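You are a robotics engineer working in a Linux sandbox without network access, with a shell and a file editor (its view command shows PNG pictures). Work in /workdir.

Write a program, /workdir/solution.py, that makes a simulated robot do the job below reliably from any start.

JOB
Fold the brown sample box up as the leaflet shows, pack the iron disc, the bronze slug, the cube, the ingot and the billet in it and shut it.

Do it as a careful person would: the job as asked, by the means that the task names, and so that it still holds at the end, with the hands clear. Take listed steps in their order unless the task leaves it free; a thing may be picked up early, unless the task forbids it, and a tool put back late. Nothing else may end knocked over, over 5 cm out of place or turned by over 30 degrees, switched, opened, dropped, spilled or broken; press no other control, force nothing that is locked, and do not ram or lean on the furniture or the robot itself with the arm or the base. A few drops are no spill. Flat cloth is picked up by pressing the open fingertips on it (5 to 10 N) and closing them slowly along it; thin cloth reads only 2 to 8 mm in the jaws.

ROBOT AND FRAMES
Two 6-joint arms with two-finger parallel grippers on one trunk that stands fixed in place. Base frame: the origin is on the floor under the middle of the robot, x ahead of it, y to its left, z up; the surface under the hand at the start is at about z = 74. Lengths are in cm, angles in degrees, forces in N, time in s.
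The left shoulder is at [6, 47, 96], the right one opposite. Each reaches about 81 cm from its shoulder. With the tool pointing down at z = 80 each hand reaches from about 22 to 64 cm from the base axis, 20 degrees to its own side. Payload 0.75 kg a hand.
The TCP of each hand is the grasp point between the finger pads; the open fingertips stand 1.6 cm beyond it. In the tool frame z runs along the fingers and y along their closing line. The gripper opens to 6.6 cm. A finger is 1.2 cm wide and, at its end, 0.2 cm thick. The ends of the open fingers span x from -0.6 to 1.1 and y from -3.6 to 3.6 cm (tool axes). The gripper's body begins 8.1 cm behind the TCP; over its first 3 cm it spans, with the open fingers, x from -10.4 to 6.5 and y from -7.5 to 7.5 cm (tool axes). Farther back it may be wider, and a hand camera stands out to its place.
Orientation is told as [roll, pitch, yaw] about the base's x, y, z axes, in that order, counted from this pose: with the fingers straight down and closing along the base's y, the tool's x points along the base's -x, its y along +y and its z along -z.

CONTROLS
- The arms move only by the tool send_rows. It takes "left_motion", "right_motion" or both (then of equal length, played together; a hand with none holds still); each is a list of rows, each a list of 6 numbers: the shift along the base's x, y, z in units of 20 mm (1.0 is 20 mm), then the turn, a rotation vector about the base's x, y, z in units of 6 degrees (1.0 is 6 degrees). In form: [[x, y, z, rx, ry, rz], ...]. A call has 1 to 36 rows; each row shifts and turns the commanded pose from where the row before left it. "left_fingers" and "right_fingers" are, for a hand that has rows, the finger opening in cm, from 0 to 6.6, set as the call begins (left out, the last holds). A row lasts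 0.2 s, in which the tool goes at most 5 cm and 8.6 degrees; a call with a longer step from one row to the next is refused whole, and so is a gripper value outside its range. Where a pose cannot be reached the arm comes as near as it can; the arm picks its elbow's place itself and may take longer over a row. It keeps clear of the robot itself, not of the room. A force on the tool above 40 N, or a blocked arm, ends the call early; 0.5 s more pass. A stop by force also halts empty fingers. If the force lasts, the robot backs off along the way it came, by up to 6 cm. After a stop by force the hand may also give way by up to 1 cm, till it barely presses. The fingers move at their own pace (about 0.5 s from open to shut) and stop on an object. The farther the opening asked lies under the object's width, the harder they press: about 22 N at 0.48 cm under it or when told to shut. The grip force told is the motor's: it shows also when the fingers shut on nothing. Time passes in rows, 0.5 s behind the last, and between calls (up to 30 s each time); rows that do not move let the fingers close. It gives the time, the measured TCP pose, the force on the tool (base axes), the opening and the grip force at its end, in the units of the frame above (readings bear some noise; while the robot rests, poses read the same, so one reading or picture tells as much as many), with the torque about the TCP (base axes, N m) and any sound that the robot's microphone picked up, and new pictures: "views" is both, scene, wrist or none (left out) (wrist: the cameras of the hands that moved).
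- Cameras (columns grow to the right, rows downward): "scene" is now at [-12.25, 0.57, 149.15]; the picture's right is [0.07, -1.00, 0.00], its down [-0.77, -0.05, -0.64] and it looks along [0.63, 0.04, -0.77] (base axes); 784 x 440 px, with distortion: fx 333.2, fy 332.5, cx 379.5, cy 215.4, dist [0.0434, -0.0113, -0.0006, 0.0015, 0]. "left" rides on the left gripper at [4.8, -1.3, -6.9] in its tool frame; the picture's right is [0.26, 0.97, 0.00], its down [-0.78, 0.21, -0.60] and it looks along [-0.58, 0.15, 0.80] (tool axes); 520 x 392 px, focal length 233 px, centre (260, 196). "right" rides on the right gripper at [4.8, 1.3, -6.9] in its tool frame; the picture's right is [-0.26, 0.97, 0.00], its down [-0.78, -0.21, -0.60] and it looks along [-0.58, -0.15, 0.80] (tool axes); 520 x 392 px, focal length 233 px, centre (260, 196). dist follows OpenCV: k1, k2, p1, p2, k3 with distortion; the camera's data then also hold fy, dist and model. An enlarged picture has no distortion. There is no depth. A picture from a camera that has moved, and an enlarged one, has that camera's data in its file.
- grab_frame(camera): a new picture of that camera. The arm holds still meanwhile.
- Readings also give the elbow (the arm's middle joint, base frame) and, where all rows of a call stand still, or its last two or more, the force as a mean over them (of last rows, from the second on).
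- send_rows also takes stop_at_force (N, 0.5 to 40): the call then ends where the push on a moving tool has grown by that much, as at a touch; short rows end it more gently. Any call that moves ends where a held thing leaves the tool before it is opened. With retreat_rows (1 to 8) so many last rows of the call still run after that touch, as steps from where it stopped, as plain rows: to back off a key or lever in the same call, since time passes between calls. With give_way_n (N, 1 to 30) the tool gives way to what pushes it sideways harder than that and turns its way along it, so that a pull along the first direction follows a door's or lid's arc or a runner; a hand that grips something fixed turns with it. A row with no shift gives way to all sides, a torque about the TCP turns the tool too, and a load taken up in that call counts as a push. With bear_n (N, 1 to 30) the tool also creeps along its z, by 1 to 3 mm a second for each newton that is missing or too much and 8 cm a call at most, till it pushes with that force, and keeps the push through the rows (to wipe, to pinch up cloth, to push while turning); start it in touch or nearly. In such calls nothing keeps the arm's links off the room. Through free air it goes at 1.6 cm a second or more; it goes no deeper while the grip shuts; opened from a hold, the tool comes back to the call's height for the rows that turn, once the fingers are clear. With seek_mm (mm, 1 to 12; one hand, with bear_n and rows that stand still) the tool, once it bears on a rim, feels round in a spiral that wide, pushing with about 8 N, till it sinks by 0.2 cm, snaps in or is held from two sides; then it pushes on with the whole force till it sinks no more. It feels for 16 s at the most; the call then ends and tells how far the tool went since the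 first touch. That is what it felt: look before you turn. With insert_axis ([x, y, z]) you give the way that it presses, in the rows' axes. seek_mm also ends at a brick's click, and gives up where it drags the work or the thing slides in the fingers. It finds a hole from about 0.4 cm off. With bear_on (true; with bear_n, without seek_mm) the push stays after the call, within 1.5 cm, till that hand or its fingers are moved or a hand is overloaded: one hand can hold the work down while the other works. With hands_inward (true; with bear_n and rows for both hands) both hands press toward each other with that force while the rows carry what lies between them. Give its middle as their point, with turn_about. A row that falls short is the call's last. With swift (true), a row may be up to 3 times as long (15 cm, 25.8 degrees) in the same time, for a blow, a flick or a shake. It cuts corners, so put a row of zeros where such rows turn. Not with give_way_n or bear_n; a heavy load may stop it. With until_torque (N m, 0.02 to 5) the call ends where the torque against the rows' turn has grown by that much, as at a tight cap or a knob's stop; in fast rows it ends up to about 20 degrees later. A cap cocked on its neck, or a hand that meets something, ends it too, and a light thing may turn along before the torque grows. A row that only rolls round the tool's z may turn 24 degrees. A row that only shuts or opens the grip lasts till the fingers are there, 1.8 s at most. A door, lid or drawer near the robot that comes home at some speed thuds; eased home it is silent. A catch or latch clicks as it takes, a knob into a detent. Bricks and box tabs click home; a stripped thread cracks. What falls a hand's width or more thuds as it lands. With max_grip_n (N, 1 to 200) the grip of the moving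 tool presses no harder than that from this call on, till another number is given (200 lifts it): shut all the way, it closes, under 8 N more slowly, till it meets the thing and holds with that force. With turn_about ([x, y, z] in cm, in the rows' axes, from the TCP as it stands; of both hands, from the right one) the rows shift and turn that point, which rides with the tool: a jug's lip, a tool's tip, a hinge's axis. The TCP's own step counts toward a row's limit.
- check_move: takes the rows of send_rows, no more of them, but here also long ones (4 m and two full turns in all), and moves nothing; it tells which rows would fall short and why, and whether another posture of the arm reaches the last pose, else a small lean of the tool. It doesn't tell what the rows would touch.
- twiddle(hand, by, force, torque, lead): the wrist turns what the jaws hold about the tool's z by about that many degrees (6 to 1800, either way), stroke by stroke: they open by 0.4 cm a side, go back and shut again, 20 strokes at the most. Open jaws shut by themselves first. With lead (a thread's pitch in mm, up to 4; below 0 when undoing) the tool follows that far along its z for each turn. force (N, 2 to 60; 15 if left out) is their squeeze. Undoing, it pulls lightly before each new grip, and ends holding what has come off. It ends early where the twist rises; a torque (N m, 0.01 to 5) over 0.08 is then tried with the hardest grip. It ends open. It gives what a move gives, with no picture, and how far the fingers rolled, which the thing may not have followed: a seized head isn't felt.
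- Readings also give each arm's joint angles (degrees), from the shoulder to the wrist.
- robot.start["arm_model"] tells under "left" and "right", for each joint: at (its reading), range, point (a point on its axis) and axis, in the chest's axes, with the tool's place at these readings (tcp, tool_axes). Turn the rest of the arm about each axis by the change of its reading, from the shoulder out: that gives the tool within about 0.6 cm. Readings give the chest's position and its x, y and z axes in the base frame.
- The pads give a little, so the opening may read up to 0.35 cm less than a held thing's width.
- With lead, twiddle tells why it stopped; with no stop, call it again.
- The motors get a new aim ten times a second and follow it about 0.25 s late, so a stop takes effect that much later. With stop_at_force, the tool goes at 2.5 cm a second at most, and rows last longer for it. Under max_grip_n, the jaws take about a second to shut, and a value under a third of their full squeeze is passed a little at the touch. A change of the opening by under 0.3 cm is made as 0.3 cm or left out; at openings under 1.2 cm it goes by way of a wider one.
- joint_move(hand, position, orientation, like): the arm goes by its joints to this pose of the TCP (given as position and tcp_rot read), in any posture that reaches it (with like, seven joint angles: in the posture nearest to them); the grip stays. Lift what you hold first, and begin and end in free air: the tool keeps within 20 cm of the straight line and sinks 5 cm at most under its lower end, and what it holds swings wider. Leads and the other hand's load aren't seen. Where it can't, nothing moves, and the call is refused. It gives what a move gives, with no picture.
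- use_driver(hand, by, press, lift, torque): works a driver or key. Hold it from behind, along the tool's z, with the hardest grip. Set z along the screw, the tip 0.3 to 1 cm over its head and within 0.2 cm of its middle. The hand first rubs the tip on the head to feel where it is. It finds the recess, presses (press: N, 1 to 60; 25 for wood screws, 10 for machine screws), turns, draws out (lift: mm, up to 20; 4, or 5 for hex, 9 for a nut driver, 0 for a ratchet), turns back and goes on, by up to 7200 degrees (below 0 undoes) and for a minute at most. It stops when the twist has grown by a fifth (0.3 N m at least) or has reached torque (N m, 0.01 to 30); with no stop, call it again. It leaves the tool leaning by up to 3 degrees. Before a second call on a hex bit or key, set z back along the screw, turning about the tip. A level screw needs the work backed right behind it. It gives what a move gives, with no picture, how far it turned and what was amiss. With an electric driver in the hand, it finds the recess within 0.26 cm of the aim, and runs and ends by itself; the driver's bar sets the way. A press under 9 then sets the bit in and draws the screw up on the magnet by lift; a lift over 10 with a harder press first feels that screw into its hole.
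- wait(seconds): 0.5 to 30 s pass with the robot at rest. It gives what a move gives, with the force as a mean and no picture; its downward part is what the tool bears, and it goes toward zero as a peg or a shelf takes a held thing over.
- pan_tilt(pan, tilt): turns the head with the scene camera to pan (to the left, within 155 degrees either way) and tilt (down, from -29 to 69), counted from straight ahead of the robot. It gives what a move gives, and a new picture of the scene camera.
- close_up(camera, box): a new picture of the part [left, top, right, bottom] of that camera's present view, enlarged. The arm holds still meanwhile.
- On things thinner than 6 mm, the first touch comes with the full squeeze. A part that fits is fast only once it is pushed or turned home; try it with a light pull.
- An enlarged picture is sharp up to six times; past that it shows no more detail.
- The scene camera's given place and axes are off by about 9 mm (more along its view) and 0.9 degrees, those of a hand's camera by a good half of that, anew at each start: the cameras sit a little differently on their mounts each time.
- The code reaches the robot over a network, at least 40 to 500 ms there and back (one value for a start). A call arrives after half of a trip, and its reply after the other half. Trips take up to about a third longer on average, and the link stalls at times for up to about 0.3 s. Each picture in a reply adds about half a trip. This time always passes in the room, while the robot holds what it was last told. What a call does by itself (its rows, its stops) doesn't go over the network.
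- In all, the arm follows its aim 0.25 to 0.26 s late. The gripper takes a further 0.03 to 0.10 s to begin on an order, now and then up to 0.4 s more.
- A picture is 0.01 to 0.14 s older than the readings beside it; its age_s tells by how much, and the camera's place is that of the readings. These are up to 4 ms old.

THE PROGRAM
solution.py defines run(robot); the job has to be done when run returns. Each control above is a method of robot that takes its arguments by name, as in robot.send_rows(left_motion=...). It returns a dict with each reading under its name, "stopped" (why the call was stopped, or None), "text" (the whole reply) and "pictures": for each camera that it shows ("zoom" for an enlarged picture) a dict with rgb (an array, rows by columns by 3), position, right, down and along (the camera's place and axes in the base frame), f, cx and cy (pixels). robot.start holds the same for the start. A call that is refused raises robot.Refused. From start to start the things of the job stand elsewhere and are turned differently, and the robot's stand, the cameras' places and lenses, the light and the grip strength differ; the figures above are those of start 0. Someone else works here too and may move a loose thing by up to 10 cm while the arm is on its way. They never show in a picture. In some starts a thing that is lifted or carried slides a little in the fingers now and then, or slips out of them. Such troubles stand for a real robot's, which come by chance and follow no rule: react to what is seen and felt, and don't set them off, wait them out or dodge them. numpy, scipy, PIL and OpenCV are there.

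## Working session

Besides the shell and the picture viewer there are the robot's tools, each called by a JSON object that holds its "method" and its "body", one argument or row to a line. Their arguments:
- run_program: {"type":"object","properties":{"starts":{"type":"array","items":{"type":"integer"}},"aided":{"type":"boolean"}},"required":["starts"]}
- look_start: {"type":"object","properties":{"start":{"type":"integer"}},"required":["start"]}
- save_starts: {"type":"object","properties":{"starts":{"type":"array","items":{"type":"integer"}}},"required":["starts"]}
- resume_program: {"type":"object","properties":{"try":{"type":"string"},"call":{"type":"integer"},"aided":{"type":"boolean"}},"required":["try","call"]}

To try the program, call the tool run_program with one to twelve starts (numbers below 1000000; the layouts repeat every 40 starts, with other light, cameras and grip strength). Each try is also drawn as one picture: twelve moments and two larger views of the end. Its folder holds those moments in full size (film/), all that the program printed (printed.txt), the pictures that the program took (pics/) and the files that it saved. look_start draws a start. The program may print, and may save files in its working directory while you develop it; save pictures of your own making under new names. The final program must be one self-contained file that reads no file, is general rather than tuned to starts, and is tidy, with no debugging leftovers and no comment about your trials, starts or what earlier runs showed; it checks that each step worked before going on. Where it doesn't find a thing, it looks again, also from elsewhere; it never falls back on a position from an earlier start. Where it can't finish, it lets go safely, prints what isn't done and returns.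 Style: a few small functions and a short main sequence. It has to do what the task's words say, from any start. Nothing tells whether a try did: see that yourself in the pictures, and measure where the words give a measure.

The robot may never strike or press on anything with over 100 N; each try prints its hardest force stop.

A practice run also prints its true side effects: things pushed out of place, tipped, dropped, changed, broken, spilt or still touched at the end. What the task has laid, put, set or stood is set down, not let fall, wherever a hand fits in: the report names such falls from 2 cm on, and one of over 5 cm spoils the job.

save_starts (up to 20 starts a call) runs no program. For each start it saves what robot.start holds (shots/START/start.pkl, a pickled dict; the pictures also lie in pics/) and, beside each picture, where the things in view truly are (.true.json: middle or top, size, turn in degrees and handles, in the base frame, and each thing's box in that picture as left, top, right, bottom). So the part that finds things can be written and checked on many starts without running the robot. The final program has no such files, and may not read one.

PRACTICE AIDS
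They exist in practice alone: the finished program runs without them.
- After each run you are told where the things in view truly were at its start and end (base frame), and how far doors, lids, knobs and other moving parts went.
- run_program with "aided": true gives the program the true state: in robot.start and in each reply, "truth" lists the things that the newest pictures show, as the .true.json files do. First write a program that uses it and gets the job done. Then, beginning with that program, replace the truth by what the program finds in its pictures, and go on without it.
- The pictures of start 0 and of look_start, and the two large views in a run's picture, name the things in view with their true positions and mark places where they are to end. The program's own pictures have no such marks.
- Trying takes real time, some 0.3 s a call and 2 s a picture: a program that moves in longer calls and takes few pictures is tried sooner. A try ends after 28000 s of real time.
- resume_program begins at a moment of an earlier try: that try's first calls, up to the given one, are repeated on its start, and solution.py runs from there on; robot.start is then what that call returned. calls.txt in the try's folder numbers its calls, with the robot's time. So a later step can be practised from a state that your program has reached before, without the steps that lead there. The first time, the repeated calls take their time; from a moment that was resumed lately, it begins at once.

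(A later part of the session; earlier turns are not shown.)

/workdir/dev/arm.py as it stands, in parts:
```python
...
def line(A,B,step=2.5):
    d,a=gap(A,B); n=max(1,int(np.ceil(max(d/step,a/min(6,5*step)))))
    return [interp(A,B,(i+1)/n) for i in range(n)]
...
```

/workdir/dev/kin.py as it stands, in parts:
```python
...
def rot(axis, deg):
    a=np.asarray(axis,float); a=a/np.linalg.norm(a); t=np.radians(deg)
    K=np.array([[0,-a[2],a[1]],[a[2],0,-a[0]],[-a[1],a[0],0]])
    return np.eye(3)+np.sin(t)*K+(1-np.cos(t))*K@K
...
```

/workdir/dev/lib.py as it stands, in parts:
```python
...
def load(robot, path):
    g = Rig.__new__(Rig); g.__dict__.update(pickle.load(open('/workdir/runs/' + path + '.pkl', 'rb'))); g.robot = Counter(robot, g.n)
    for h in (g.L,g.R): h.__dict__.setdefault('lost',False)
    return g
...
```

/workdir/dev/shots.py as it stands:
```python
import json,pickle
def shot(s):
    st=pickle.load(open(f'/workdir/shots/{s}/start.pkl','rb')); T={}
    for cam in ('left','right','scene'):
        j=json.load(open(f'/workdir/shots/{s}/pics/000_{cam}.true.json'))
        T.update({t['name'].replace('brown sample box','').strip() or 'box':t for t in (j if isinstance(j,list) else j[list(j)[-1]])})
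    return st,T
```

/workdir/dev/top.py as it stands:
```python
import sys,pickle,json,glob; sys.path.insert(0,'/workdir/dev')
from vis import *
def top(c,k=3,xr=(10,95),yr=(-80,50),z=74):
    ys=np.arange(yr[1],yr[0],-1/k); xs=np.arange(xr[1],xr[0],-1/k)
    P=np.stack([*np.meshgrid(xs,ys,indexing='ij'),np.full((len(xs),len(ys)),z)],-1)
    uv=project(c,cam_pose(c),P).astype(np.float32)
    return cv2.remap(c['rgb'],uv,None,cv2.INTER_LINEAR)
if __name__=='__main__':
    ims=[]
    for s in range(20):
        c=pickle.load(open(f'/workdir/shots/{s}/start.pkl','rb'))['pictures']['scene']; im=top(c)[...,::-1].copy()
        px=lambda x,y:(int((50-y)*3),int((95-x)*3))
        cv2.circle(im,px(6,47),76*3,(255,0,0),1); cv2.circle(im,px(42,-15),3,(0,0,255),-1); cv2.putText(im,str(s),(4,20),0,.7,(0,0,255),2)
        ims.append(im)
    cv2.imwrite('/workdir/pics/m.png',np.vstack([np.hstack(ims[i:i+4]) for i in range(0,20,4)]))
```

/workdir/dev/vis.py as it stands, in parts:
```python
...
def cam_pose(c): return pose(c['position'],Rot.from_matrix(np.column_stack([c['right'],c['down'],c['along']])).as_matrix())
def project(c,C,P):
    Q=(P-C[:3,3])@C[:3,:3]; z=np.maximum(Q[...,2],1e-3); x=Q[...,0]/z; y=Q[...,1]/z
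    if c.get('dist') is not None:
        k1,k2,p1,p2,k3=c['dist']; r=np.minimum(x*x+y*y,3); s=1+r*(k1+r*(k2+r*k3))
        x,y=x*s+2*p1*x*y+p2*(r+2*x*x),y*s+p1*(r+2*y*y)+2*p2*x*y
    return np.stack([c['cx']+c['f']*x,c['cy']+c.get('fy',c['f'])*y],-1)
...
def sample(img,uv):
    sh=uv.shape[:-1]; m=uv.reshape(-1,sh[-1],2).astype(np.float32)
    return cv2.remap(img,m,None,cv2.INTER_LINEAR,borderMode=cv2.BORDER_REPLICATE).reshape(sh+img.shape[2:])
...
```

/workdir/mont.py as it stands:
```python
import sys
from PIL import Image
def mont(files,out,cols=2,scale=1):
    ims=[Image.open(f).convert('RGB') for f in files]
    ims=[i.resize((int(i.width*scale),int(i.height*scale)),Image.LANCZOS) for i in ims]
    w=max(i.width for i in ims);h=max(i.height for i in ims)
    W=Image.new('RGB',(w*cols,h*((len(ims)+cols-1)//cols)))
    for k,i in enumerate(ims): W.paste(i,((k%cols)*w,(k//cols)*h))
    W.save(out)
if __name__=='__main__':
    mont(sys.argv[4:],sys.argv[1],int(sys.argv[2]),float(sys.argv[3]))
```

View /workdir/pics/m.png

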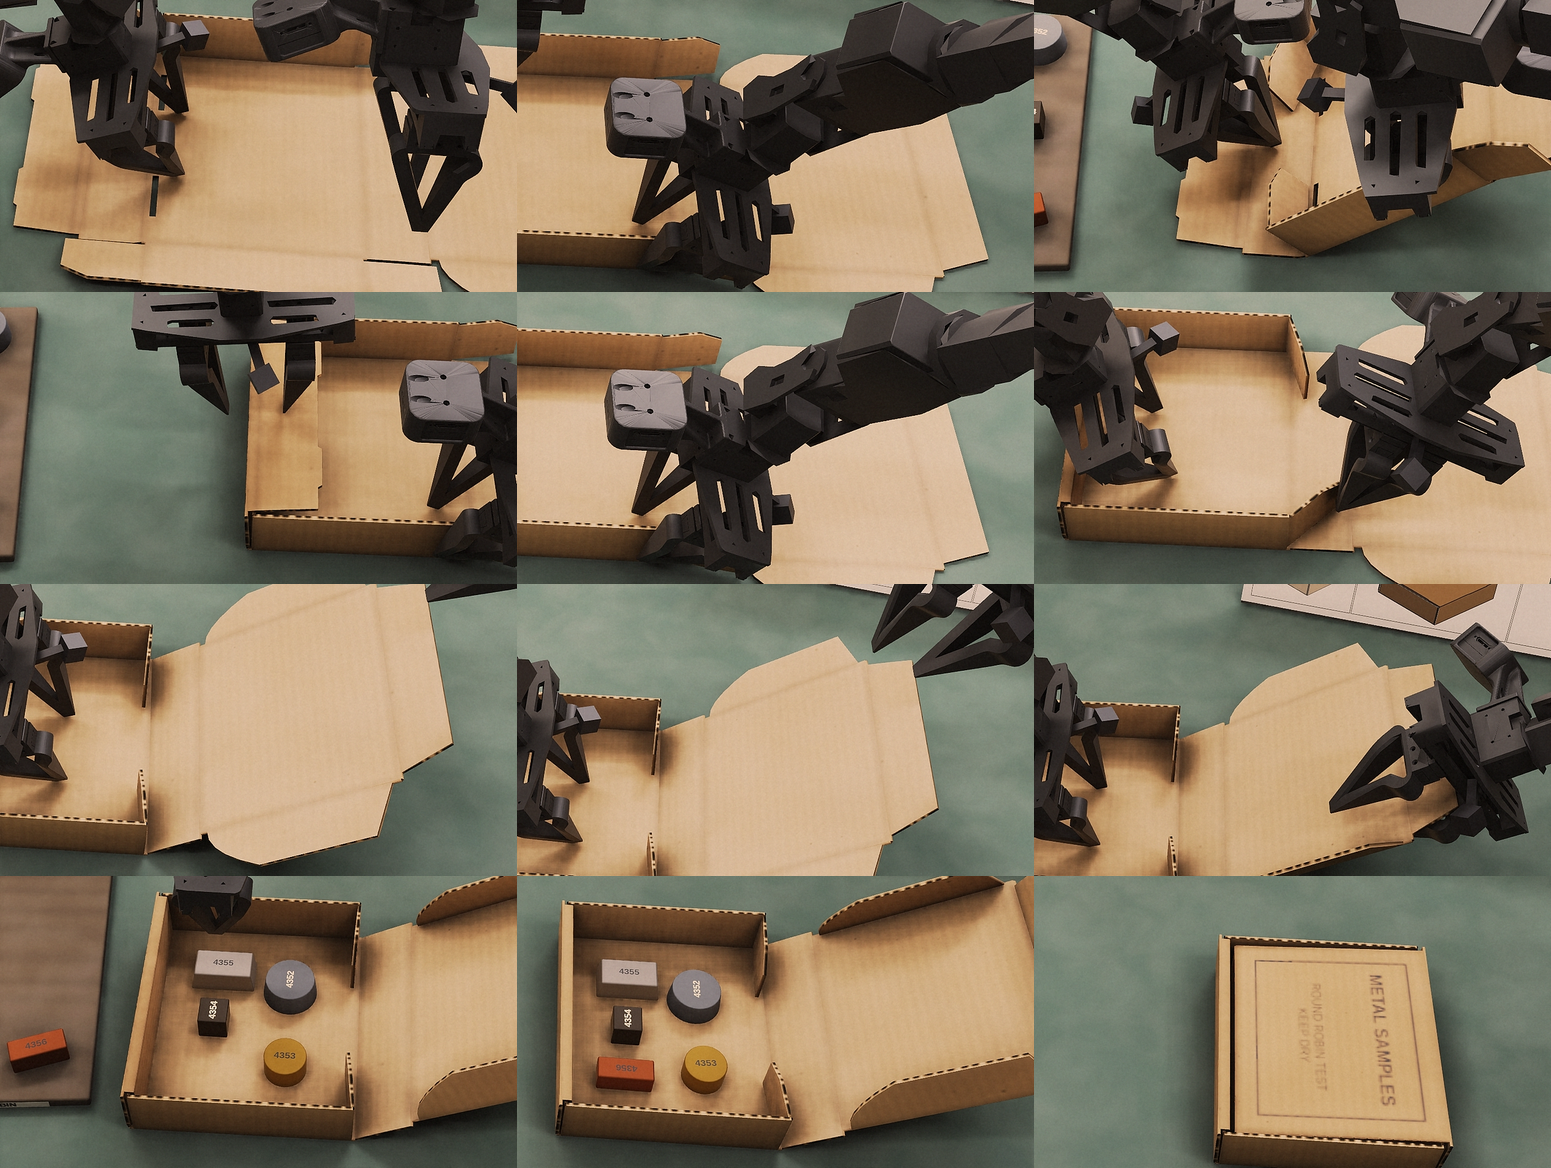

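```bash
cd /workdir
python3 - <<'E'
import sys; sys.path.insert(0,'dev')
from shots import *
st,T=shot(8); print(list(T)); print(T['round robin board']); print(T['box']); print(T['cube'])
names=set()
for s in range(20): names|=set(shot(s)[1])
print(names)
for s in (0,8): print(shot(s)[0]['text'][:1500] if s==8 else '')
E
python3 - <<'E'
import sys; sys.path.insert(0,'/workdir/dev')
from top import *
ims=[]
for s in range(20):
    c=pickle.load(open(f'/workdir/shots/{s}/start.pkl','rb'))['pictures']['scene']; im=top(c,k=2.6,xr=(15,90),yr=(-80,70))[...,::-1].copy()
    px=lambda x,y:(int((70-y)*2.6),int((90-x)*2.6))
    for y in (35,45): cv2.line(im,px(15,y),px(90,y),(0,0,255),1)
    for x in (28,57): cv2.line(im,px(x,70),px(x,-80),(255,0,0),1)
    cv2.putText(im,str(s),(4,20),0,.7,(0,0,255),2); ims.append(im)
cv2.imwrite('/workdir/pics/m.png',np.vstack([np.hstack(ims[i:i+4]) for i in range(0,20,4)]))
E
```

```text
['box', 'iron disc', 'inside', 'bronze slug', 'cube', 'ingot', 'billet', 'right side', 'round robin board', 'right back ear', 'back wall', 'right front ear', 'front wall', 'lid flap', 'wall top', 'right lid wing']
{'name': 'round robin board', 'centre': [44.1, 14.7, 74.5], 'size': [16.0, 24.0, 1.0], 'yaw': -101.0, 'tilt': 0, 'foot_top_z': [74.0, 75.0], 'box': [264, 166, 346, 245]}
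{'name': 'brown sample box', 'centre': [37.6, -32.4, 74.1], 'size': [18.3, 16.3, 0.3], 'yaw': 17.0, 'tilt': 0, 'foot_top_z': [74.0, 74.3], 'box': [446, 181, 540, 255]}
{'name': 'cube', 'centre': [43.5, 10.7, 76.0], 'size': [2.2, 2.2, 2.1], 'yaw': -99.0, 'tilt': 0, 'foot_top_z': [75.0, 77.1], 'box': [317, 194, 327, 206]}
{'lid flap', 'left front ear', 'lid', 'right side', 'left back ear', 'right front ear', 'inner wall', 'front wall', 'back wall', 'bronze slug', 'billet', 'left side', 'cube', 'inside', 'ingot', 'right lid wing', 'box', 'iron disc', 'wall top', 'right back ear', 'round robin board'}

time_s: 0.0
left_position: [33.48, 11.49, 97.85]
left_tcp_rot: [0.6, 0.5, 0.0]
left_ft_force: [0.0, -0.4, -0.2]
left_torque: [0.0, 0.0, 0.01]
left_gripper_width: 6.6
left_finger_force: 0.1
left_joint angles: [52.3, 19.3, 0.0, 79.4, 0.0, 82.2, 52.2]
left_elbow: [15.51, 34.69, 122.4]
right_position: [44.14, -27.83, 98.7]
right_tcp_rot: [-0.3, 0.7, 0.1]
right_ft_force: [0.3, 0.0, -0.3]
right_torque: [0.04, 0.02, 0.03]
right_gripper_width: 6.6
right_finger_force: 0.1
right_joint angles: [26.7, 14.6, 0.0, 84.7, 0.1, 81.4, 26.5]
right_elbow: [17.91, -40.99, 123.5]
chest position: [0.01, 0.0, 96.0]
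chest axes: [[1.0, -0.0002, 0.0], [0.0002, 1.0, 0.0], [0.0, 0.0, 1.0]]
head pan, tilt: [-3.9, 54.9]
```

View /workdir/pics/m.png

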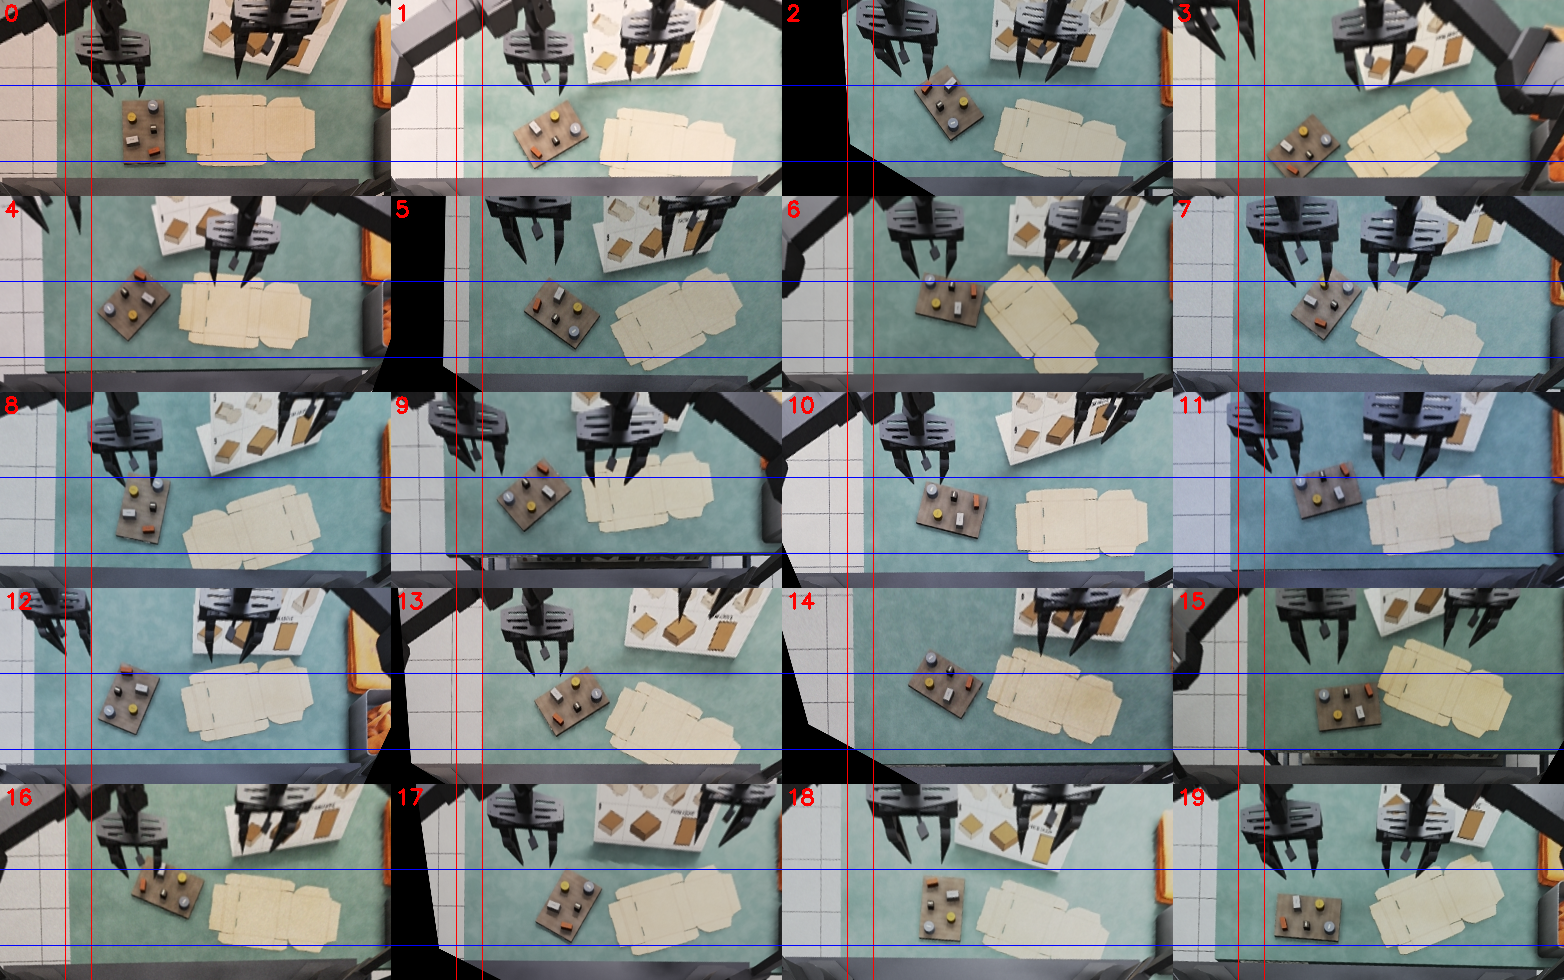

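```bash
cd /workdir && python3 mont.py pics/m.png 3 0.66 shots/3/pics/000_{scene,left,right}.png shots/18/pics/000_{scene,left,right}.png shots/8/pics/000_{scene,left,right}.png shots/11/pics/000_{scene,left,right}.png
```

```text
(no output)
```

View /workdir/pics/m.png

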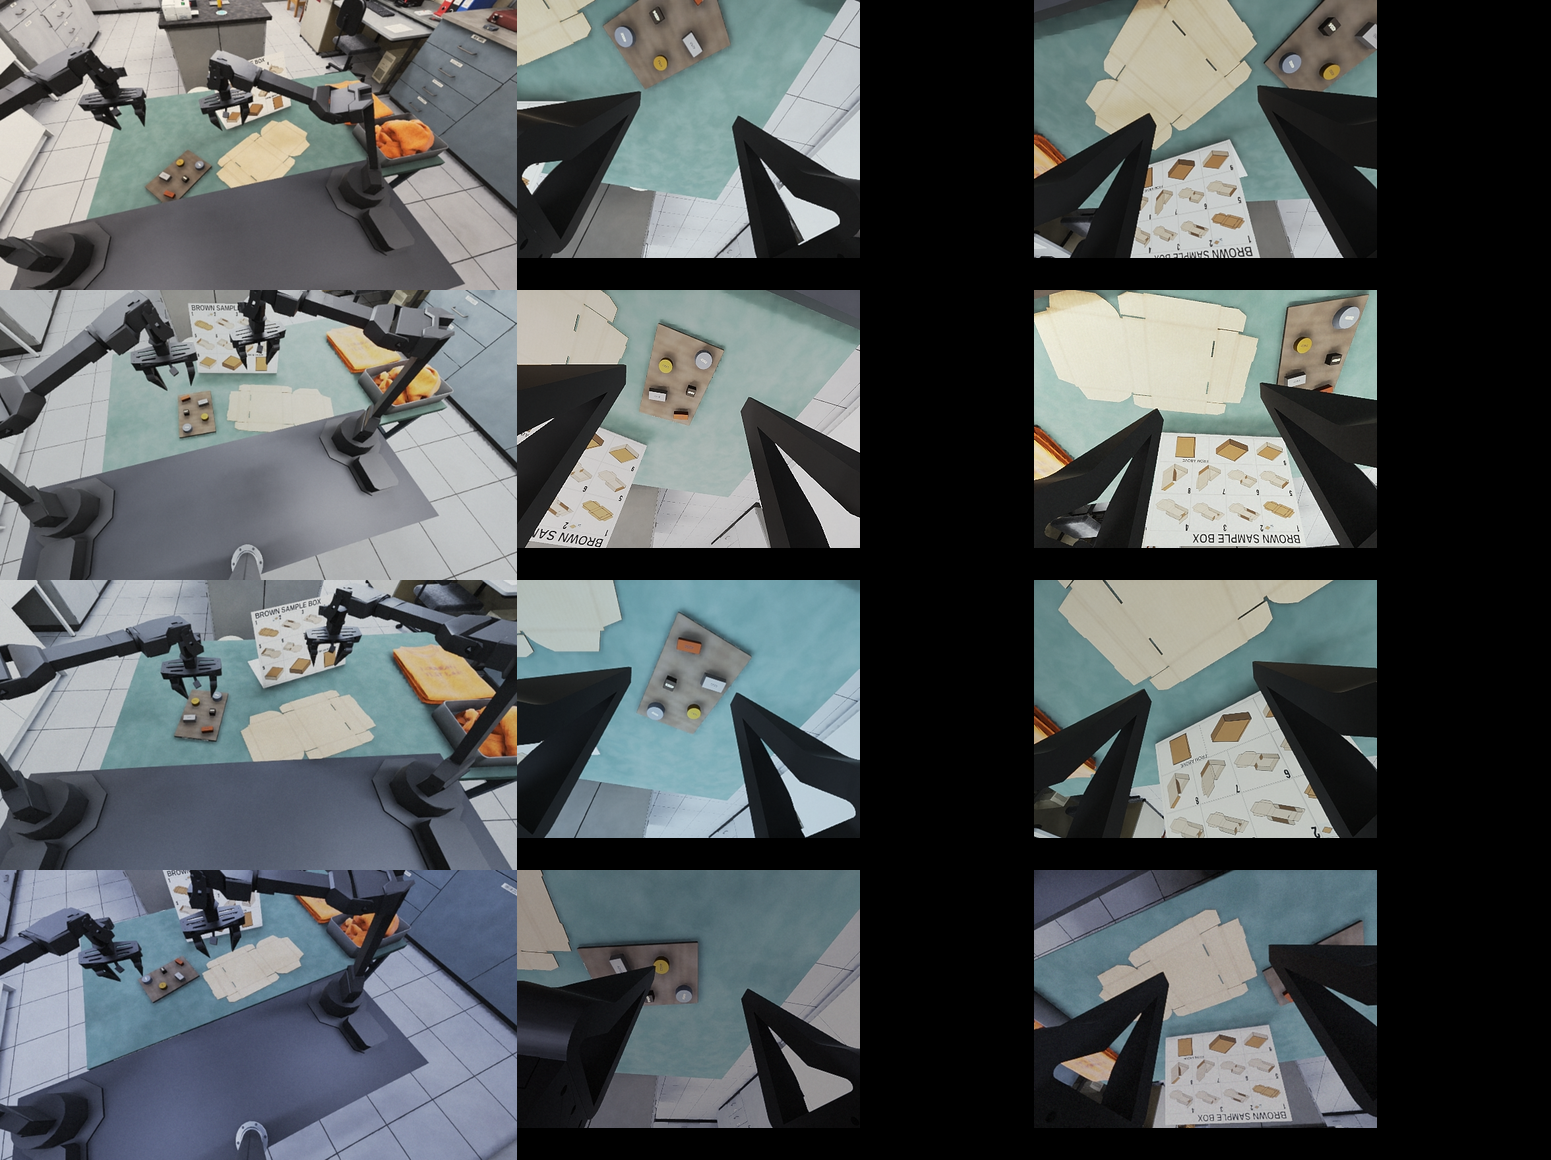

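```bash
cd /workdir && python3 - <<'E'
import sys; sys.path.insert(0,'/workdir/dev')
from shots import *
from vis import *
from scipy.optimize import least_squares
st,T=shot(11); c=st['pictures']['right']; C=cam_pose(c)
px=(np.array([(1166,1037),(1270,1025),(1166,1125),(1292,1119)])-[1034,870])/.66
def pts(x):
    a=np.array([x[0],x[1],74.3]); d=np.array([np.cos(x[2]),np.sin(x[2]),0]); n=np.array([d[1],-d[0],0]); u=n*np.sin(x[4])+np.array([0,0,1])*np.cos(x[4])
    return np.array([a,a+d*x[3],a+u*x[5],a+d*x[3]+u*x[5]])
s=least_squares(lambda x:(project(c,C,pts(x))-px).ravel(),[65,-40,1.5,36,.4,30]); print(s.x,np.degrees(s.x[4]),s.fun); print(pts(s.x))
E
```

```text
[ 64.26707401 -38.09013014   1.49396051  39.83588787   0.58943043
  28.59404571] 33.771876069927906 [-0.12305729 -0.03740812 -0.15430785  0.0720959   0.08901331 -0.23198578
  0.1401931   0.18006634]
[[ 64.26707401 -38.09013014  74.3       ]
 [ 67.32488631   1.62822514  74.3       ]
 [ 80.11525389 -39.31024006  98.06901294]
 [ 83.17306619   0.40811522  98.06901294]]
```

```bash
cd /workdir
python3 - <<'E'
import sys; sys.path.insert(0,'/workdir/dev')
from shots import *
from vis import *
np.set_printoptions(precision=2,suppress=True,linewidth=200)
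A={}
for s in range(20):
    st,T=shot(s); c=st['pictures']['scene']; C=cam_pose(c); b=T['round robin board']; R=rot([0,0,1],b['yaw']); im=c['rgb'].astype(np.float32)
    col=lambda P:np.median(sample(im,project(c,C,np.array(P,float))[None])[0],0)
    g=np.mgrid[-1:1:7j,-1:1:7j].reshape(2,-1).T; G=np.c_[g,0*g[:,0]]
    grey=col(G*[5,20,0]+[10,0,83.3]); table=col(G*[10,3,0]+[42,33,74]); card=col(G*5+T['box']['centre']); board=col((G*[.7,9,0])@R.T+b['centre']+[0,0,.5])
    ch=lambda v:np.log(v[[0,2]]/v[1])-np.log(grey[[0,2]]/grey[1])
    print(s,grey.round(),'table',ch(table),int(table[1]),'card',ch(card),int(card[1]),'board',ch(board),int(board[1]),end=' ')
    for n in ('iron disc','bronze slug','cube','ingot','billet'):
        if n in T:
            t=T[n]; A.setdefault(n,[]).append(np.r_[(R.T@(np.array(t['centre'])-b['centre']))[:2],(t['yaw']-b['yaw']+180)%360-180,t['size']])
    print()
for n,a in A.items(): a=np.array(a); print(n,a.min(0),a.max(0))
E
```

```text
0 [84. 75. 76.] table [-0.2  -0.14] 138 card [ 0.05 -0.21] 182 board [ 0.14 -0.24] 97 
1 [133. 124. 128.] table [-0.16 -0.1 ] 194 card [ 0.   -0.14] 227 board [ 0.12 -0.21] 154 
2 [75. 79. 87.] table [-0.18 -0.13] 152 card [ 0.07 -0.2 ] 182 board [ 0.16 -0.23] 87 
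3 [87. 86. 91.] table [-0.18 -0.14] 158 card [ 0.07 -0.25] 206 board [ 0.15 -0.24] 106 
4 [79. 76. 83.] table [-0.2  -0.13] 138 card [ 0.05 -0.23] 196 board [ 0.14 -0.26] 96 
5 [67. 70. 77.] table [-0.19 -0.13] 127 card [ 0.07 -0.21] 170 board [ 0.18 -0.24] 82 
6 [73. 74. 81.] table [-0.19 -0.14] 135 card [ 0.06 -0.24] 176 board [ 0.16 -0.26] 94 
7 [ 88.  95. 114.] table [-0.18 -0.15] 148 card [ 0.09 -0.24] 185 board [ 0.14 -0.23] 123 
8 [ 79.  86. 103.] table [-0.19 -0.16] 148 card [ 0.12 -0.26] 192 board [ 0.14 -0.25] 120 
9 [77. 78. 90.] table [-0.2  -0.15] 136 card [ 0.05 -0.24] 191 board [ 0.16 -0.25] 101 
10 [ 91.  94. 111.] table [-0.17 -0.16] 164 card [ 0.08 -0.24] 205 board [ 0.14 -0.23] 120 
11 [ 72.  79. 106.] table [-0.2  -0.17] 137 card [ 0.11 -0.31] 184 board [ 0.15 -0.24] 99 
12 [ 88.  94. 113.] table [-0.16 -0.15] 158 card [ 0.1  -0.24] 196 board [ 0.15 -0.24] 114 
13 [ 98.  94. 100.] table [-0.18 -0.12] 155 card [ 0.01 -0.17] 197 board [ 0.11 -0.21] 117 Traceback (most recent call last):
  File "<stdin>", line 7, in <module>
KeyError: 'round robin board'
```

```bash
cd /workdir && python3 - <<'E'
import sys; sys.path.insert(0,'/workdir/dev')
from shots import *
from vis import *
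np.set_printoptions(precision=2,suppress=True,linewidth=200)
A={};K={}
for s in range(20):
    st,T=shot(s)
    if 'round robin board' not in T: continue
    c=st['pictures']['scene']; C=cam_pose(c); b=T['round robin board']; R=rot([0,0,1],b['yaw']); im=c['rgb'].astype(np.float32)
    col=lambda P:np.median(sample(im,project(c,C,np.array(P,float))[None])[0],0)
    g=np.mgrid[-1:1:7j,-1:1:7j].reshape(2,-1).T; G=np.c_[g,0*g[:,0]]
    grey=col(G*[5,20,0]+[10,0,83.3]); table=col(G*[10,3,0]+[42,33,74]); card=col(G*5+T['box']['centre']); board=col((G*[.7,9,0])@R.T+b['centre']+[0,0,.5])
    ch=lambda v:np.log(v[[0,2]]/v[1])-np.log(grey[[0,2]]/grey[1])
    if s>13: print(s,grey.round(),'table',ch(table),int(table[1]),'card',ch(card),int(card[1]),'board',ch(board),int(board[1]))
    for n in ('iron disc','bronze slug','cube','ingot','billet'):
        if n in T:
            t=T[n]; A.setdefault(n,[]).append(np.r_[(R.T@(np.array(t['centre'])-b['centre']))[:2],(t['yaw']-b['yaw']+180)%360-180,t['size']])
for n,a in A.items(): a=np.array(a); print(n,a.min(0),a.max(0))
E
```

```text
15 [60. 62. 63.] table [-0.22 -0.13] 113 card [ 0.08 -0.25] 178 board [ 0.14 -0.25] 78
16 [77. 75. 76.] table [-0.19 -0.13] 140 card [ 0.04 -0.18] 194 board [ 0.15 -0.25] 97
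17 [86. 85. 95.] table [-0.18 -0.14] 144 card [ 0.04 -0.22] 188 board [ 0.14 -0.24] 113
18 [115. 118. 128.] table [-0.13 -0.1 ] 169 card [ 0.04 -0.14] 199 board [ 0.12 -0.23] 135
19 [82. 86. 94.] table [-0.17 -0.13] 152 card [ 0.07 -0.2 ] 188 board [ 0.14 -0.23] 106
iron disc [  3.94   8.42 -12.     4.2    4.2    1.8 ] [  4.08   8.59 -12.     4.2    4.2    1.8 ]
bronze slug [-4.05  4.21 -5.    3.2   3.2   1.8 ] [-3.93  4.39 -5.    3.2   3.2   1.8 ]
cube [3.94 0.01 2.   2.2  2.2  2.1 ] [4.04 0.17 2.   2.2  2.2  2.1 ]
ingot [-4.08 -4.19  9.    5.    2.8   1.8 ] [-3.92 -4.03  9.    5.    2.8   1.8 ]
billet [ 3.95 -8.41 16.    4.2   1.8   1.8 ] [ 4.09 -8.25 16.    4.2   1.8   1.8 ]
```

```bash
mkdir -p /workdir/src && cd /workdir/src && cat > p1_geometry.py <<'E'
"""Fold the sample box, pack the five samples and shut the lid.

Lengths are in cm, angles in degrees, forces in N.  Poses are 4 x 4 matrices.  The box's own frame has its origin
under the middle of its floor, y toward the lid and x toward its right side.
"""
import cv2
import numpy as np
from scipy.optimize import least_squares
from scipy.spatial.transform import Rotation

X, Y, Z = np.eye(3)
inv = np.linalg.inv
rng = np.random.default_rng(0)

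TABLE = 74.0
DECK_EDGE, DECK_TOP = 19.5, 83.3
CARD = 0.29


class Trouble(Exception):
    """A move did not go as planned; the step may be tried again."""


class Unfinished(Exception):
    """A step could not be done."""


# ---------------------------------------------------------------- poses

def unit(v):
    return np.asarray(v, float) / np.linalg.norm(v)


def wrap(deg):
    return (deg + 180) % 360 - 180


def rot(axis, deg):
    x, y, z = unit(axis)
    K = np.array([[0, -z, y], [z, 0, -x], [-y, x, 0]])
    t = np.radians(deg)[..., None, None]
    return np.eye(3) + np.sin(t) * K + (1 - np.cos(t)) * (K @ K)


def pose(p, R=np.eye(3)):
    T = np.zeros(R.shape[:-2] + (4, 4))
    T[..., :3, :3], T[..., :3, 3], T[..., 3, 3] = R, p, 1
    return T


def flat(x, y, yaw, z=TABLE):
    x, y, yaw, z = np.broadcast_arrays(x, y, yaw, z)
    return pose(np.stack([x, y, z], -1), rot(Z, yaw))


def apply(T, p):
    p = np.asarray(p, float)
    return p @ np.swapaxes(T[..., :3, :3], -1, -2) + (T[..., :3, 3] if T.ndim == 2 else T[..., None, :3, 3])


def shift(T, d):
    return pose(T[:3, 3] + d, T[:3, :3])


def motion(v):
    return pose(v[:3], Rotation.from_rotvec(v[3:], degrees=True).as_matrix())


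def between(A, B):
    return np.r_[B[:3, 3] - A[:3, 3], Rotation.from_matrix(B[:3, :3] @ A[:3, :3].T).as_rotvec(degrees=True)]


def blend(A, B, t):
    D = motion(between(A, B) * t)
    return pose(A[:3, 3] + D[:3, 3], D[:3, :3] @ A[:3, :3])


def apart(A, B):
    """Distance and angle between two poses."""
    return np.linalg.norm(between(A, B).reshape(2, 3), axis=1)


def count(A, B, step, deg):
    return int((apart(A, B) / (step, deg)).max()) + 1


def axes(fingers, closing):
    return np.column_stack([np.cross(closing, fingers), closing, fingers])


def lean(toward, tilt, closing):
    """Fingers down, closing along one compass direction, with the wrist leaning toward another."""
    return rot(rot(Z, toward) @ Y, tilt) @ axes(-Z, rot(Z, closing) @ X)


def tip(p, R, y=0):
    """The tool pose that puts the fingertips' middle, or a fingertip at y in the tool's frame, on p."""
    return pose(np.asarray(p, float) - R @ (.35, y, 1.7), R)


# ---------------------------------------------------------------- the box

def mirrored(half):
    return half + [(-x, y) for x, y in half[::-1]]


def sided(s, points):
    return [(s * x, y) for x, y in points[::s]]


SIDE = {1: 'right', -1: 'left'}
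HINGES = {'front wall': ('floor', -Y, 8.16), 'wall top': ('front wall', -Y, 12.66),
          'inner wall': ('wall top', -Y, 13.34), 'back wall': ('floor', Y, 8.16),
          'lid': ('back wall', Y, 12.66), 'flap': ('lid', Y, 27.9)}
PARTS = [('floor', mirrored([(9.15, -8.16), (9.15, 8.16)])),
         ('front wall', mirrored([(9.2, -12.66), (9.2, -8.16)])),
         ('wall top', mirrored([(8.82, -13.34), (8.82, -12.66)])),
         ('inner wall', mirrored([(8.57, -17.55), (8.82, -13.34)])),
         ('back wall', mirrored([(9.12, 8.16), (9.12, 12.66)])),
         ('lid', mirrored([(8.77, 12.66), (8.77, 27.9)])),
         ('flap', mirrored([(8.2, 27.9), (7.05, 31.5)]))]
for _s, _n in SIDE.items():
    HINGES.update({f'{_n} side': ('floor', _s * X, 9.15), f'{_n} wing': ('lid', _s * X, 8.8),
                   f'{_n} front ear': (f'{_n} side', -Y, 7.82), f'{_n} back ear': (f'{_n} side', Y, 7.82)})
    PARTS += [(name, sided(_s, points)) for name, points in (
        ('inner wall', [(3.35, -17.55), (3.5, -17.87), (6.6, -17.87), (6.75, -17.55)]),
        (f'{_n} side', [(9.15, -7.85), (13.63, -7.85), (13.63, 7.85), (9.15, 7.85)]),
        (f'{_n} front ear', [(9.45, -7.85), (9.45, -13.62), (12.43, -13.62), (13.43, -11.65), (13.43, -7.85)]),
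        (f'{_n} back ear', [(9.45, 7.85), (13.43, 7.85), (13.43, 11.05), (12.43, 13), (9.45, 13)]),
        (f'{_n} wing', [(8.77, 13.25), (9.4, 13.4), (10.2, 14), (11.1, 15), (12.35, 17.25), (12.35, 25.75),
                        (8.77, 27.15)]))]
PANELS = ['floor'] + list(HINGES)


def bend(name, deg):
    _, out, distance = HINGES[name]
    R, point = rot(np.cross(out, Z), deg), out * distance + Z * CARD / 2
    return pose(point - R @ point, R)


def frames(box):
    """Where each panel's part of the flat blank has gone.  The values in box may be arrays."""
    F = {'floor': flat(box['x'], box['y'], box['yaw'])}
    for name, (parent, _, _) in HINGES.items():
        F[name] = F[parent] @ bend(name, box[name])
    return F


def prism(outline, height):
    return np.array([(x, y, z) for z in (0, height) for x, y in outline])


def panel_at(points):
    """Index of the panel at these points of the flat blank, or -1."""
    cells = np.clip(points[..., :2] * 20 + 700.5, 0, 1399).astype(int)
    return PLAN[cells[..., 1], cells[..., 0]]


def cut_edges(gap, step):
    """Points, outward normals and panels along the edges that have this much air beside them."""
    found = []
    for name, outline in PARTS:
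        corners = np.c_[outline, np.full(len(outline), CARD / 2)]
        for a, b in zip(corners, np.roll(corners, -1, 0)):
            n = int(np.linalg.norm(b - a) / step)
            found += [np.r_[a + (b - a) * (i + .5) / n, unit(np.cross(b - a, Z)), PANELS.index(name)] for i in range(n)]
    E = np.array(found)
    E = E[(panel_at(E[:, :3] + .15 * E[:, 3:6]) < 0) & (panel_at(E[:, :3] + gap * E[:, 3:6]) < 0)]
    return E[:, :3], E[:, 3:6], E[:, 6].astype(int)


PLAN = np.full((1400, 1400), -1, np.int8)
for _name, _outline in PARTS:
    cv2.fillConvexPoly(PLAN, np.int32(np.round(np.array(_outline) * 20 + 700)), PANELS.index(_name))
SOLIDS = [(name, prism(outline, CARD)) for name, outline in PARTS]
CUTS = cut_edges(.15, .4)
RIM = cut_edges(.9, .35)

E
cat > p2_arms.py <<'E'

# ---------------------------------------------------------------- the arms

DOWN = np.diag([-1.0, 1.0, -1.0])
JOINT_AXES = (Z, Y, Y, Z, Y, Z)
LINKS = np.array([[0, 0, 0], [5.95, 0, 30], [0, 0, 30], [0, 0, 0], [0, 0, 0], [0, 0, 19.97]])
LIMITS = np.array([[-175, -104, 2, -175, -105, -175], [175, 70, 178, 175, 126, 175]])
STIFFNESS = np.array([2.5, 6, 6, 1.2, 2.5, .3])
HAND_SPHERES = np.array([[-.5, -5, -8, 3.5], [-.5, 0, -8, 3.5], [-.5, 5, -8, 3.5], [4.3, 0, -8, 2.5],
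                         [-8, 0, -11, 3.5], [0, 0, -13, 4], [0, 0, -19, 4]])


class Arm:
    """Kinematics of one arm, and the orders that make its soft joints reach a pose and push with a force."""

    def __init__(self, name, reply):
        self.name, self.side = name, 1 if name == 'left' else -1
        self.signs = np.array([-self.side, 1, 1, -self.side, 1, -self.side])
        self.shoulder = np.array([6, 47 * self.side, 96.0])
        self.offsets, self.slack, self.push = np.zeros(6), np.zeros(6), np.zeros(3)
        self.other = self.holding = None
        self.read(reply)
        self.settle()

    def read(self, reply):
        R = Rotation.from_euler('xyz', reply[self.name + '_tcp_rot'], degrees=True).as_matrix()
        self.told = pose(reply[self.name + '_position'], R @ DOWN)
        self.q = self.ik(self.told, np.delete(reply[self.name + '_joint angles'], 2) * self.signs) + self.offsets
        self.at, self.width = self.fk(self.q), reply[self.name + '_gripper_width']

    def settle(self):
        self.command, self.q_aim, self.aim, self.push = self.told, self.q, self.at, np.zeros(3)

    def chain(self, q):
        R, points, directions = np.eye(3), [self.shoulder], []
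        for axis, deg, link in zip(JOINT_AXES, q, LINKS):
            directions.append(R @ axis)
            R = R @ rot(axis, deg)
            points.append(points[-1] + R @ link)
        return pose(points[-1], R), np.array(points[:-1]), np.array(directions)

    def fk(self, q):
        return self.chain(q)[0]

    def ik(self, T, near):
        wrist = T[:3, 3] - LINKS[5, 2] * T[:3, 2] - self.shoulder
        a, b = np.linalg.norm(LINKS[1:3], axis=1)
        d = min(np.linalg.norm(wrist), a + b - 1e-3)
        slope = np.arctan2(np.hypot(*wrist[:2]), wrist[2])
        upper = slope - np.arccos((a * a + d * d - b * b) / (2 * a * d)) - np.arctan2(LINKS[1, 0], LINKS[1, 2])
        fore = slope + np.arccos((b * b + d * d - a * a) / (2 * b * d))
        q = np.degrees([np.arctan2(wrist[1], wrist[0]), upper, fore - upper])
        M = (rot(Z, q[0]) @ rot(Y, q[1] + q[2])).T @ T[:3, :3]
        e = np.degrees([np.arctan2(M[1, 2], M[0, 2]), np.arccos(np.clip(M[2, 2], -1, 1)),
                        np.arctan2(M[2, 1], -M[2, 0])])
        both = [np.r_[q, near[3:] + wrap(w - near[3:])] for w in (e, e * [1, -1, 1] + [180, 0, 180])]
        return min(both, key=lambda q: np.abs(q - near).sum())

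    def order(self, q):
        """Motor angles that make up for the joints' offsets, sag, play and give."""
        T, points, directions = self.chain(q)
        reach = np.linalg.norm((points[4] - points[0])[:2])
        levers = np.cross(directions, T[:3, 3] - points)
        sag = np.array([0, .2 + .0235 * reach, .37, -.02 * levers[3, 2], -.1, 0])
        play = np.array([.18, .55 + .0135 * reach, .5, .22, .33, .2])
        give = levers @ self.push / 100 / STIFFNESS
        load = np.clip(give / .15, -1, 1)
        self.slack = np.clip(self.slack + (q - self.q_aim) / .15, -1, 1) * (1 - abs(load)) + load
        self.q_aim, self.aim = q, T
        return q - self.offsets - sag + play * self.slack + give

    def rows(self, T):
        last, self.command = self.command, self.fk(self.order(self.ik(T, self.q_aim)))
        n = count(last, self.command, 4.8, 8.4)
        return [(between(last, self.command) / [2, 2, 2, 6, 6, 6] / n).tolist()] * n

    def spheres(self, q, width):
        """Centres and radii that enclose the hand, the fingers and the forearm."""
        T, points, _ = self.chain(q)
        fingers = [s for k in (1, -1) for s in ([0, k * (width / 2 + 1.2), -3.5, 2.2], [.3, k * (width / 2 + .4), 0, 1])]
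        hand = np.vstack([HAND_SPHERES, fingers])
        forearm = [points[4] + (points[2] - points[4]) * t for t in (.2, .4, .6)]
        return np.vstack([apply(T, hand[:, :3]), forearm]), np.r_[hand[:, 3], 4, 4, 4]


class Rig:
    """The robot's two arms, and what is known of the things in front of them."""

    def __init__(self, robot):
        self.robot, self.reply = robot, robot.start
        self.left, self.right = Arm('left', self.reply), Arm('right', self.reply)
        self.left.other, self.right.other = self.right, self.left
        self.box, self.leaflet_x = {}, 56

    def call(self, control, h=None, **arguments):
        try:
            self.reply = getattr(self.robot, control)(**arguments)
        except self.robot.Refused as refusal:
            raise Trouble(f'refused: {refusal}')
        if h:
            self.left.read(self.reply)
            self.right.read(self.reply)
            if self.reply['stopped']:
                h.settle()
                raise Trouble(self.reply['stopped'])
        return self.reply

    def wait(self, seconds):
        self.call('wait', seconds=seconds)

    def move(self, h, *steps, width=None, step=2.5, **options):
        """Straight through poses; a (pose, force) pair also changes the force that the hand pushes with."""
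        rows = []
        for item in steps:
            T, force = item if isinstance(item, tuple) else (item, h.push)
            start, before = h.aim, h.push
            n = max(count(start, T, step, min(6, 6 * step)), int(np.linalg.norm(force - before) / 6) + 1)
            for t in np.arange(1, n + 1) / n:
                h.push = before + (force - before) * t
                rows += h.rows(blend(start, T, t))
        if width is not None:
            options[h.name + '_fingers'] = float(width)
        for i in range(0, len(rows), 36):
            self.call('send_rows', h, **{h.name + '_motion': rows[i:i + 36]}, **options)

    def grip(self, h, width, rows=3, **options):
        self.move(h, *[h.aim] * rows, width=width, **options)

    def jump(self, h, q):
        h.push = np.zeros(3)
        motors = h.order(q)
        h.command = h.fk(motors)
        angles = Rotation.from_matrix(h.command[:3, :3] @ DOWN).as_euler('xyz', degrees=True)
        self.call('joint_move', h, hand=h.name, position=h.command[:3, 3].tolist(), orientation=angles.tolist(),
                  like=np.insert(motors * h.signs, 2, 0).tolist())

    def room(self, h, Q, width, things=None):
        """Least clearance of the arm in the postures Q from the other arm, the deck, the table and the leaflet."""
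        C, r = map(np.concatenate, zip(*[h.spheres(q, width) for q in Q]))
        D, s = h.other.spheres(h.other.q, h.other.width)
        x, y, z = C.T
        gaps = [(np.linalg.norm(C[:, None] - D, axis=2) - s).min(1),
                np.hypot(np.maximum(x - DECK_EDGE, 0), np.maximum(z - DECK_TOP, 0)) - 2,
                np.where(r > 2.3, z - TABLE, 99),
                np.maximum(.85 * (self.leaflet_x - x) + .5 * (z - TABLE) + 1, y - 10)]
        if things is not None:
            gaps.append(np.linalg.norm(C[:, None] - things, axis=2).min(1) - 1)
        return (np.min(gaps, 0) - r).min()

    def margin(self, h, path, width):
        """How far from limits and obstacles the best posture stays along the path, and where it begins."""
        best = -np.inf, None
        for wrist in (60, -60):
            Q = [np.array([0, 0, 0, 0, wrist, 0.0])]
            for T in path:
                Q.append(h.ik(T, Q[-1]))
            Q = np.array(Q[1:])
            margin = min(20, (Q - LIMITS[0]).min(), (LIMITS[1] - Q).min(), np.abs(Q[:, 4]).min() - 10, Q[:, 2].min() - 30)
            if margin > max(best[0], -10):
                best = max(best, (min(margin, 6 * self.room(h, Q, width)), Q[0]), key=lambda b: b[0])
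        return best

    def travel(self, h, q):
        """By the joints to a posture, with a detour where the direct way is tight."""
        things = box_points(self.box) if self.box else None
        needed = min(2, self.room(h, [h.q_aim, q], h.width, things) - .3)
        for out, up in ((0, 0), (0, 7), (8, 3), (8, 12), (16, 5), (16, 18), (26, 10), (30, 22)):
            way = [h.ik(shift(h.fk(p), [0, out * h.side, up]), p) for p in (h.q_aim, q) if up] + [q]
            Q = np.vstack([np.linspace(a, b, 13)[1:] for a, b in zip([h.q_aim] + way, way)])
            if (Q > LIMITS[0]).all() and (Q < LIMITS[1]).all() and self.room(h, Q, h.width, things) > needed:
                for p in way:
                    self.jump(h, p)
                return
        raise Trouble(f'no free way for the {h.name} arm')

    def approach(self, h, path, options, width=5):
        """Take the option whose path the arm follows best, go to where that path begins and return the option."""
        margins = [self.margin(h, path(option), width) for option in options]
        i = np.argmax([m - .3 * i for i, (m, _) in enumerate(margins)])
        if margins[i][0] < 0:
            raise Trouble(f"out of the {h.name} arm's reach")
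        self.travel(h, margins[i][1])
        return options[i]


def box_points(box):
    F = frames(box)
    grid = np.mgrid[-13.5:14:1.5, -17.5:32:1.5, 0:1].reshape(3, -1).T
    return np.vstack([apply(F[name], grid[panel_at(grid) == i]) for i, name in enumerate(PANELS)])

E
cat > p3_vision.py <<'E'

# ---------------------------------------------------------------- pictures

BOARD = np.array([(-8, -12), (8, -12), (8, 12), (-8, 12)])


class Picture:
    def __init__(self, data, camera=None):
        self.rgb = cv2.GaussianBlur(data['rgb'].astype(np.float32), (0, 0), .8) + 4
        self.f, self.centre = data['f'], np.array([data['cx'], data['cy']])
        turned = Rotation.from_matrix(np.column_stack([data['right'], data['down'], data['along']]))
        self.camera = pose(data['position'], turned.as_matrix()) if camera is None else camera

    def project(self, points, camera=None):
        local = apply(inv(self.camera if camera is None else camera), points)
        return self.centre + self.f * local[..., :2] / np.maximum(local[..., 2:], 1e-3)

    def pixels_per_cm(self, point):
        return self.f / ((point - self.camera[:3, 3]) @ self.camera[:3, 2])

    def mask(self, outlines):
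        mask = np.zeros(self.rgb.shape[:2], np.uint8)
        for uv in outlines:
            cv2.fillConvexPoly(mask, cv2.convexHull(np.int32(np.clip(uv, -1e4, 1e4) * 16)), 1, shift=4)
        return mask

    def cover(self, evidence, outlines):
        mask = self.mask(outlines)
        return cv2.mean(evidence, mask)[0] * cv2.countNonZero(mask)


def sample(image, uv):
    return cv2.remap(image, np.float32(uv), None, cv2.INTER_LINEAR)


def ground(xs, ys, z):
    return np.stack(np.meshgrid(xs, ys, [z], indexing='ij'), -1)[:, :, 0]


def tint(rgb):
    return np.log(rgb[..., ::2] / rgb[..., 1:2])


class Eye:
    """The scene camera, with the colours that this light gives to the deck, the table and the card."""

    def __init__(self, g):
        self.g = g
        self.whole = Picture(g.call('pan_tilt', pan=0, tilt=52)['pictures']['scene'])
        pic = self.overview()
        colours = lambda *area: sample(pic.rgb, pic.project(ground(*area))).reshape(-1, 3)
        self.grey = np.median(tint(colours(np.arange(9, 16), np.arange(-20, 20), DECK_TOP)), 0)
        work = colours(np.arange(29, 56, .5), np.arange(-55, 36, .5), TABLE)
        hue = tint(work) - self.grey
        green = hue[:, 0] < np.percentile(hue[:, 0], 15) / 2
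        self.light = np.median(work[green, 1])
        pale = ~green & (work[:, 1] > self.light)
        self.unmix = inv([np.median(hue[pale], 0), np.median(hue[green], 0)])

    def photo(self, points, margin=0):
        """A close-up that shows these points, with a margin in cm."""
        uv, pad = self.whole.project(points), margin * self.whole.pixels_per_cm(points.mean(0))
        box = np.clip([uv.min(0) - pad, uv.max(0) + pad], 0, self.whole.rgb.shape[1::-1])
        reply = self.g.call('close_up', camera='scene', box=box.astype(int).ravel().tolist())
        return Picture(reply['pictures']['zoom'], self.whole.camera)

    def overview(self):
        return self.photo(ground([14, 80], [-64, 48], TABLE).reshape(-1, 3))

    def warmth(self, pic):
        """+1 where the picture is brown like the card or the board, -1 on the table, 0 on the arms and the rest."""
        card, table = np.float32((tint(pic.rgb) - self.grey) @ self.unmix).transpose(2, 0, 1)
        coloured = np.clip((card + table - .45) * 4, 0, 1) * np.clip(pic.rgb[..., 1] / self.light * 10 - 2.5, 0, 1)
        return np.float32(np.clip(1.5 * (card - table), -1, 1) * coloured)


def maximise(score, mean, spread, rounds=20, size=24):
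    """Evolution strategy; score takes one column for each candidate."""
    covariance = np.diag(np.square(spread, dtype=float))
    for _ in range(rounds):
        steps = rng.multivariate_normal(np.zeros(len(mean)), covariance, size // 2)
        steps = np.vstack([steps, -steps])
        best = steps[np.argsort(-score((mean + steps).T))[:size // 4]]
        mean, covariance = mean + best.mean(0), .4 * covariance + .6 * best.T @ best / len(best)
    return mean


def search(pic, evidence, outlines, xs, ys, z, yaws):
    """The x, y and yaw at which a flat shape, and a rim of background round it, best fit the evidence."""
    view, step = sample(evidence, pic.project(ground(xs, ys, z))), xs[1] - xs[0]
    half = int(max(np.linalg.norm(outline, axis=1).max() for outline in outlines) / step) + 4
    best = -np.inf,
    for yaw in yaws:
        shape = np.zeros((2 * half + 1,) * 2, np.float32)
        for outline in outlines:
            corners = (outline @ rot(Z, yaw)[:2, :2].T / step + half)[:, ::-1]
            cv2.fillConvexPoly(shape, np.int32(corners * 16), 1, shift=4)
        scores = cv2.filter2D(view, -1, 2 * shape - cv2.dilate(shape, np.ones((7, 7))), borderType=cv2.BORDER_CONSTANT)
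        i, j = np.unravel_index(scores.argmax(), scores.shape)
        best = max(best, (scores[i, j] / shape.sum(), xs[i], ys[j], yaw))
    return best[0], np.array(best[1:])


def fit_solid(pic, evidence, solid, z, guess, spread):
    def score(poses):
        return np.array([pic.cover(evidence, [uv]) for uv in pic.project(apply(flat(*poses, z), solid))])
    return maximise(score, guess, spread)


def blank_or_board(g, pic, pale):
    """Evidence for the flat blank, which is paler than the table, or for the board, which is darker."""
    warmth = g.eye.warmth(pic)
    return np.where((pic.rgb[..., 1] > g.eye.light) == pale, warmth, -np.abs(warmth) * (1 if pale else .5) - (warmth < 0) * 0)

E
cat > ../build.py <<'E'
import glob,sys
src=''.join(open(f).read() for f in sorted(glob.glob('/workdir/src/p*.py')))
open('/workdir/dev/prog.py','w').write(src)
if 'final' in sys.argv: open('/workdir/solution.py','w').write(src)
print(src.count('\n'),'lines')
E
cd /workdir && python3 build.py && cat > solution.py <<'E'
import sys; sys.path.insert(0,'/workdir/dev')
from prog import *
import pickle
def run(robot):
    g=Rig(robot); T={t['name']:t for t in robot.start['truth']}
    for h in (g.left,g.right): g.approach(h,lambda o:[pose([26,h.side*44,106],axes(-Z,Y))],[0])
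    g.eye=Eye(g); D={'over':g.reply,'eye':{k:v for k,v in g.eye.__dict__.items() if k!='g'}}
    T.update({t['name']:t for t in g.reply['truth']})
    b=T['brown sample box']; g.eye.photo(apply(flat(*b['centre'][:2],b['yaw']),RIM[0]),4); D['blank']=g.reply
    b=T.get('round robin board') or T['cube']; g.eye.photo(apply(flat(*b['centre'][:2],b['yaw']),prism(BOARD,1)),4); D['board']=g.reply
    pickle.dump(D,open('data.pkl','wb')); print([D[k]['pictures']['zoom']['rgb'].shape for k in ('over','blank','board')])
E
```

```text
482 lines
```

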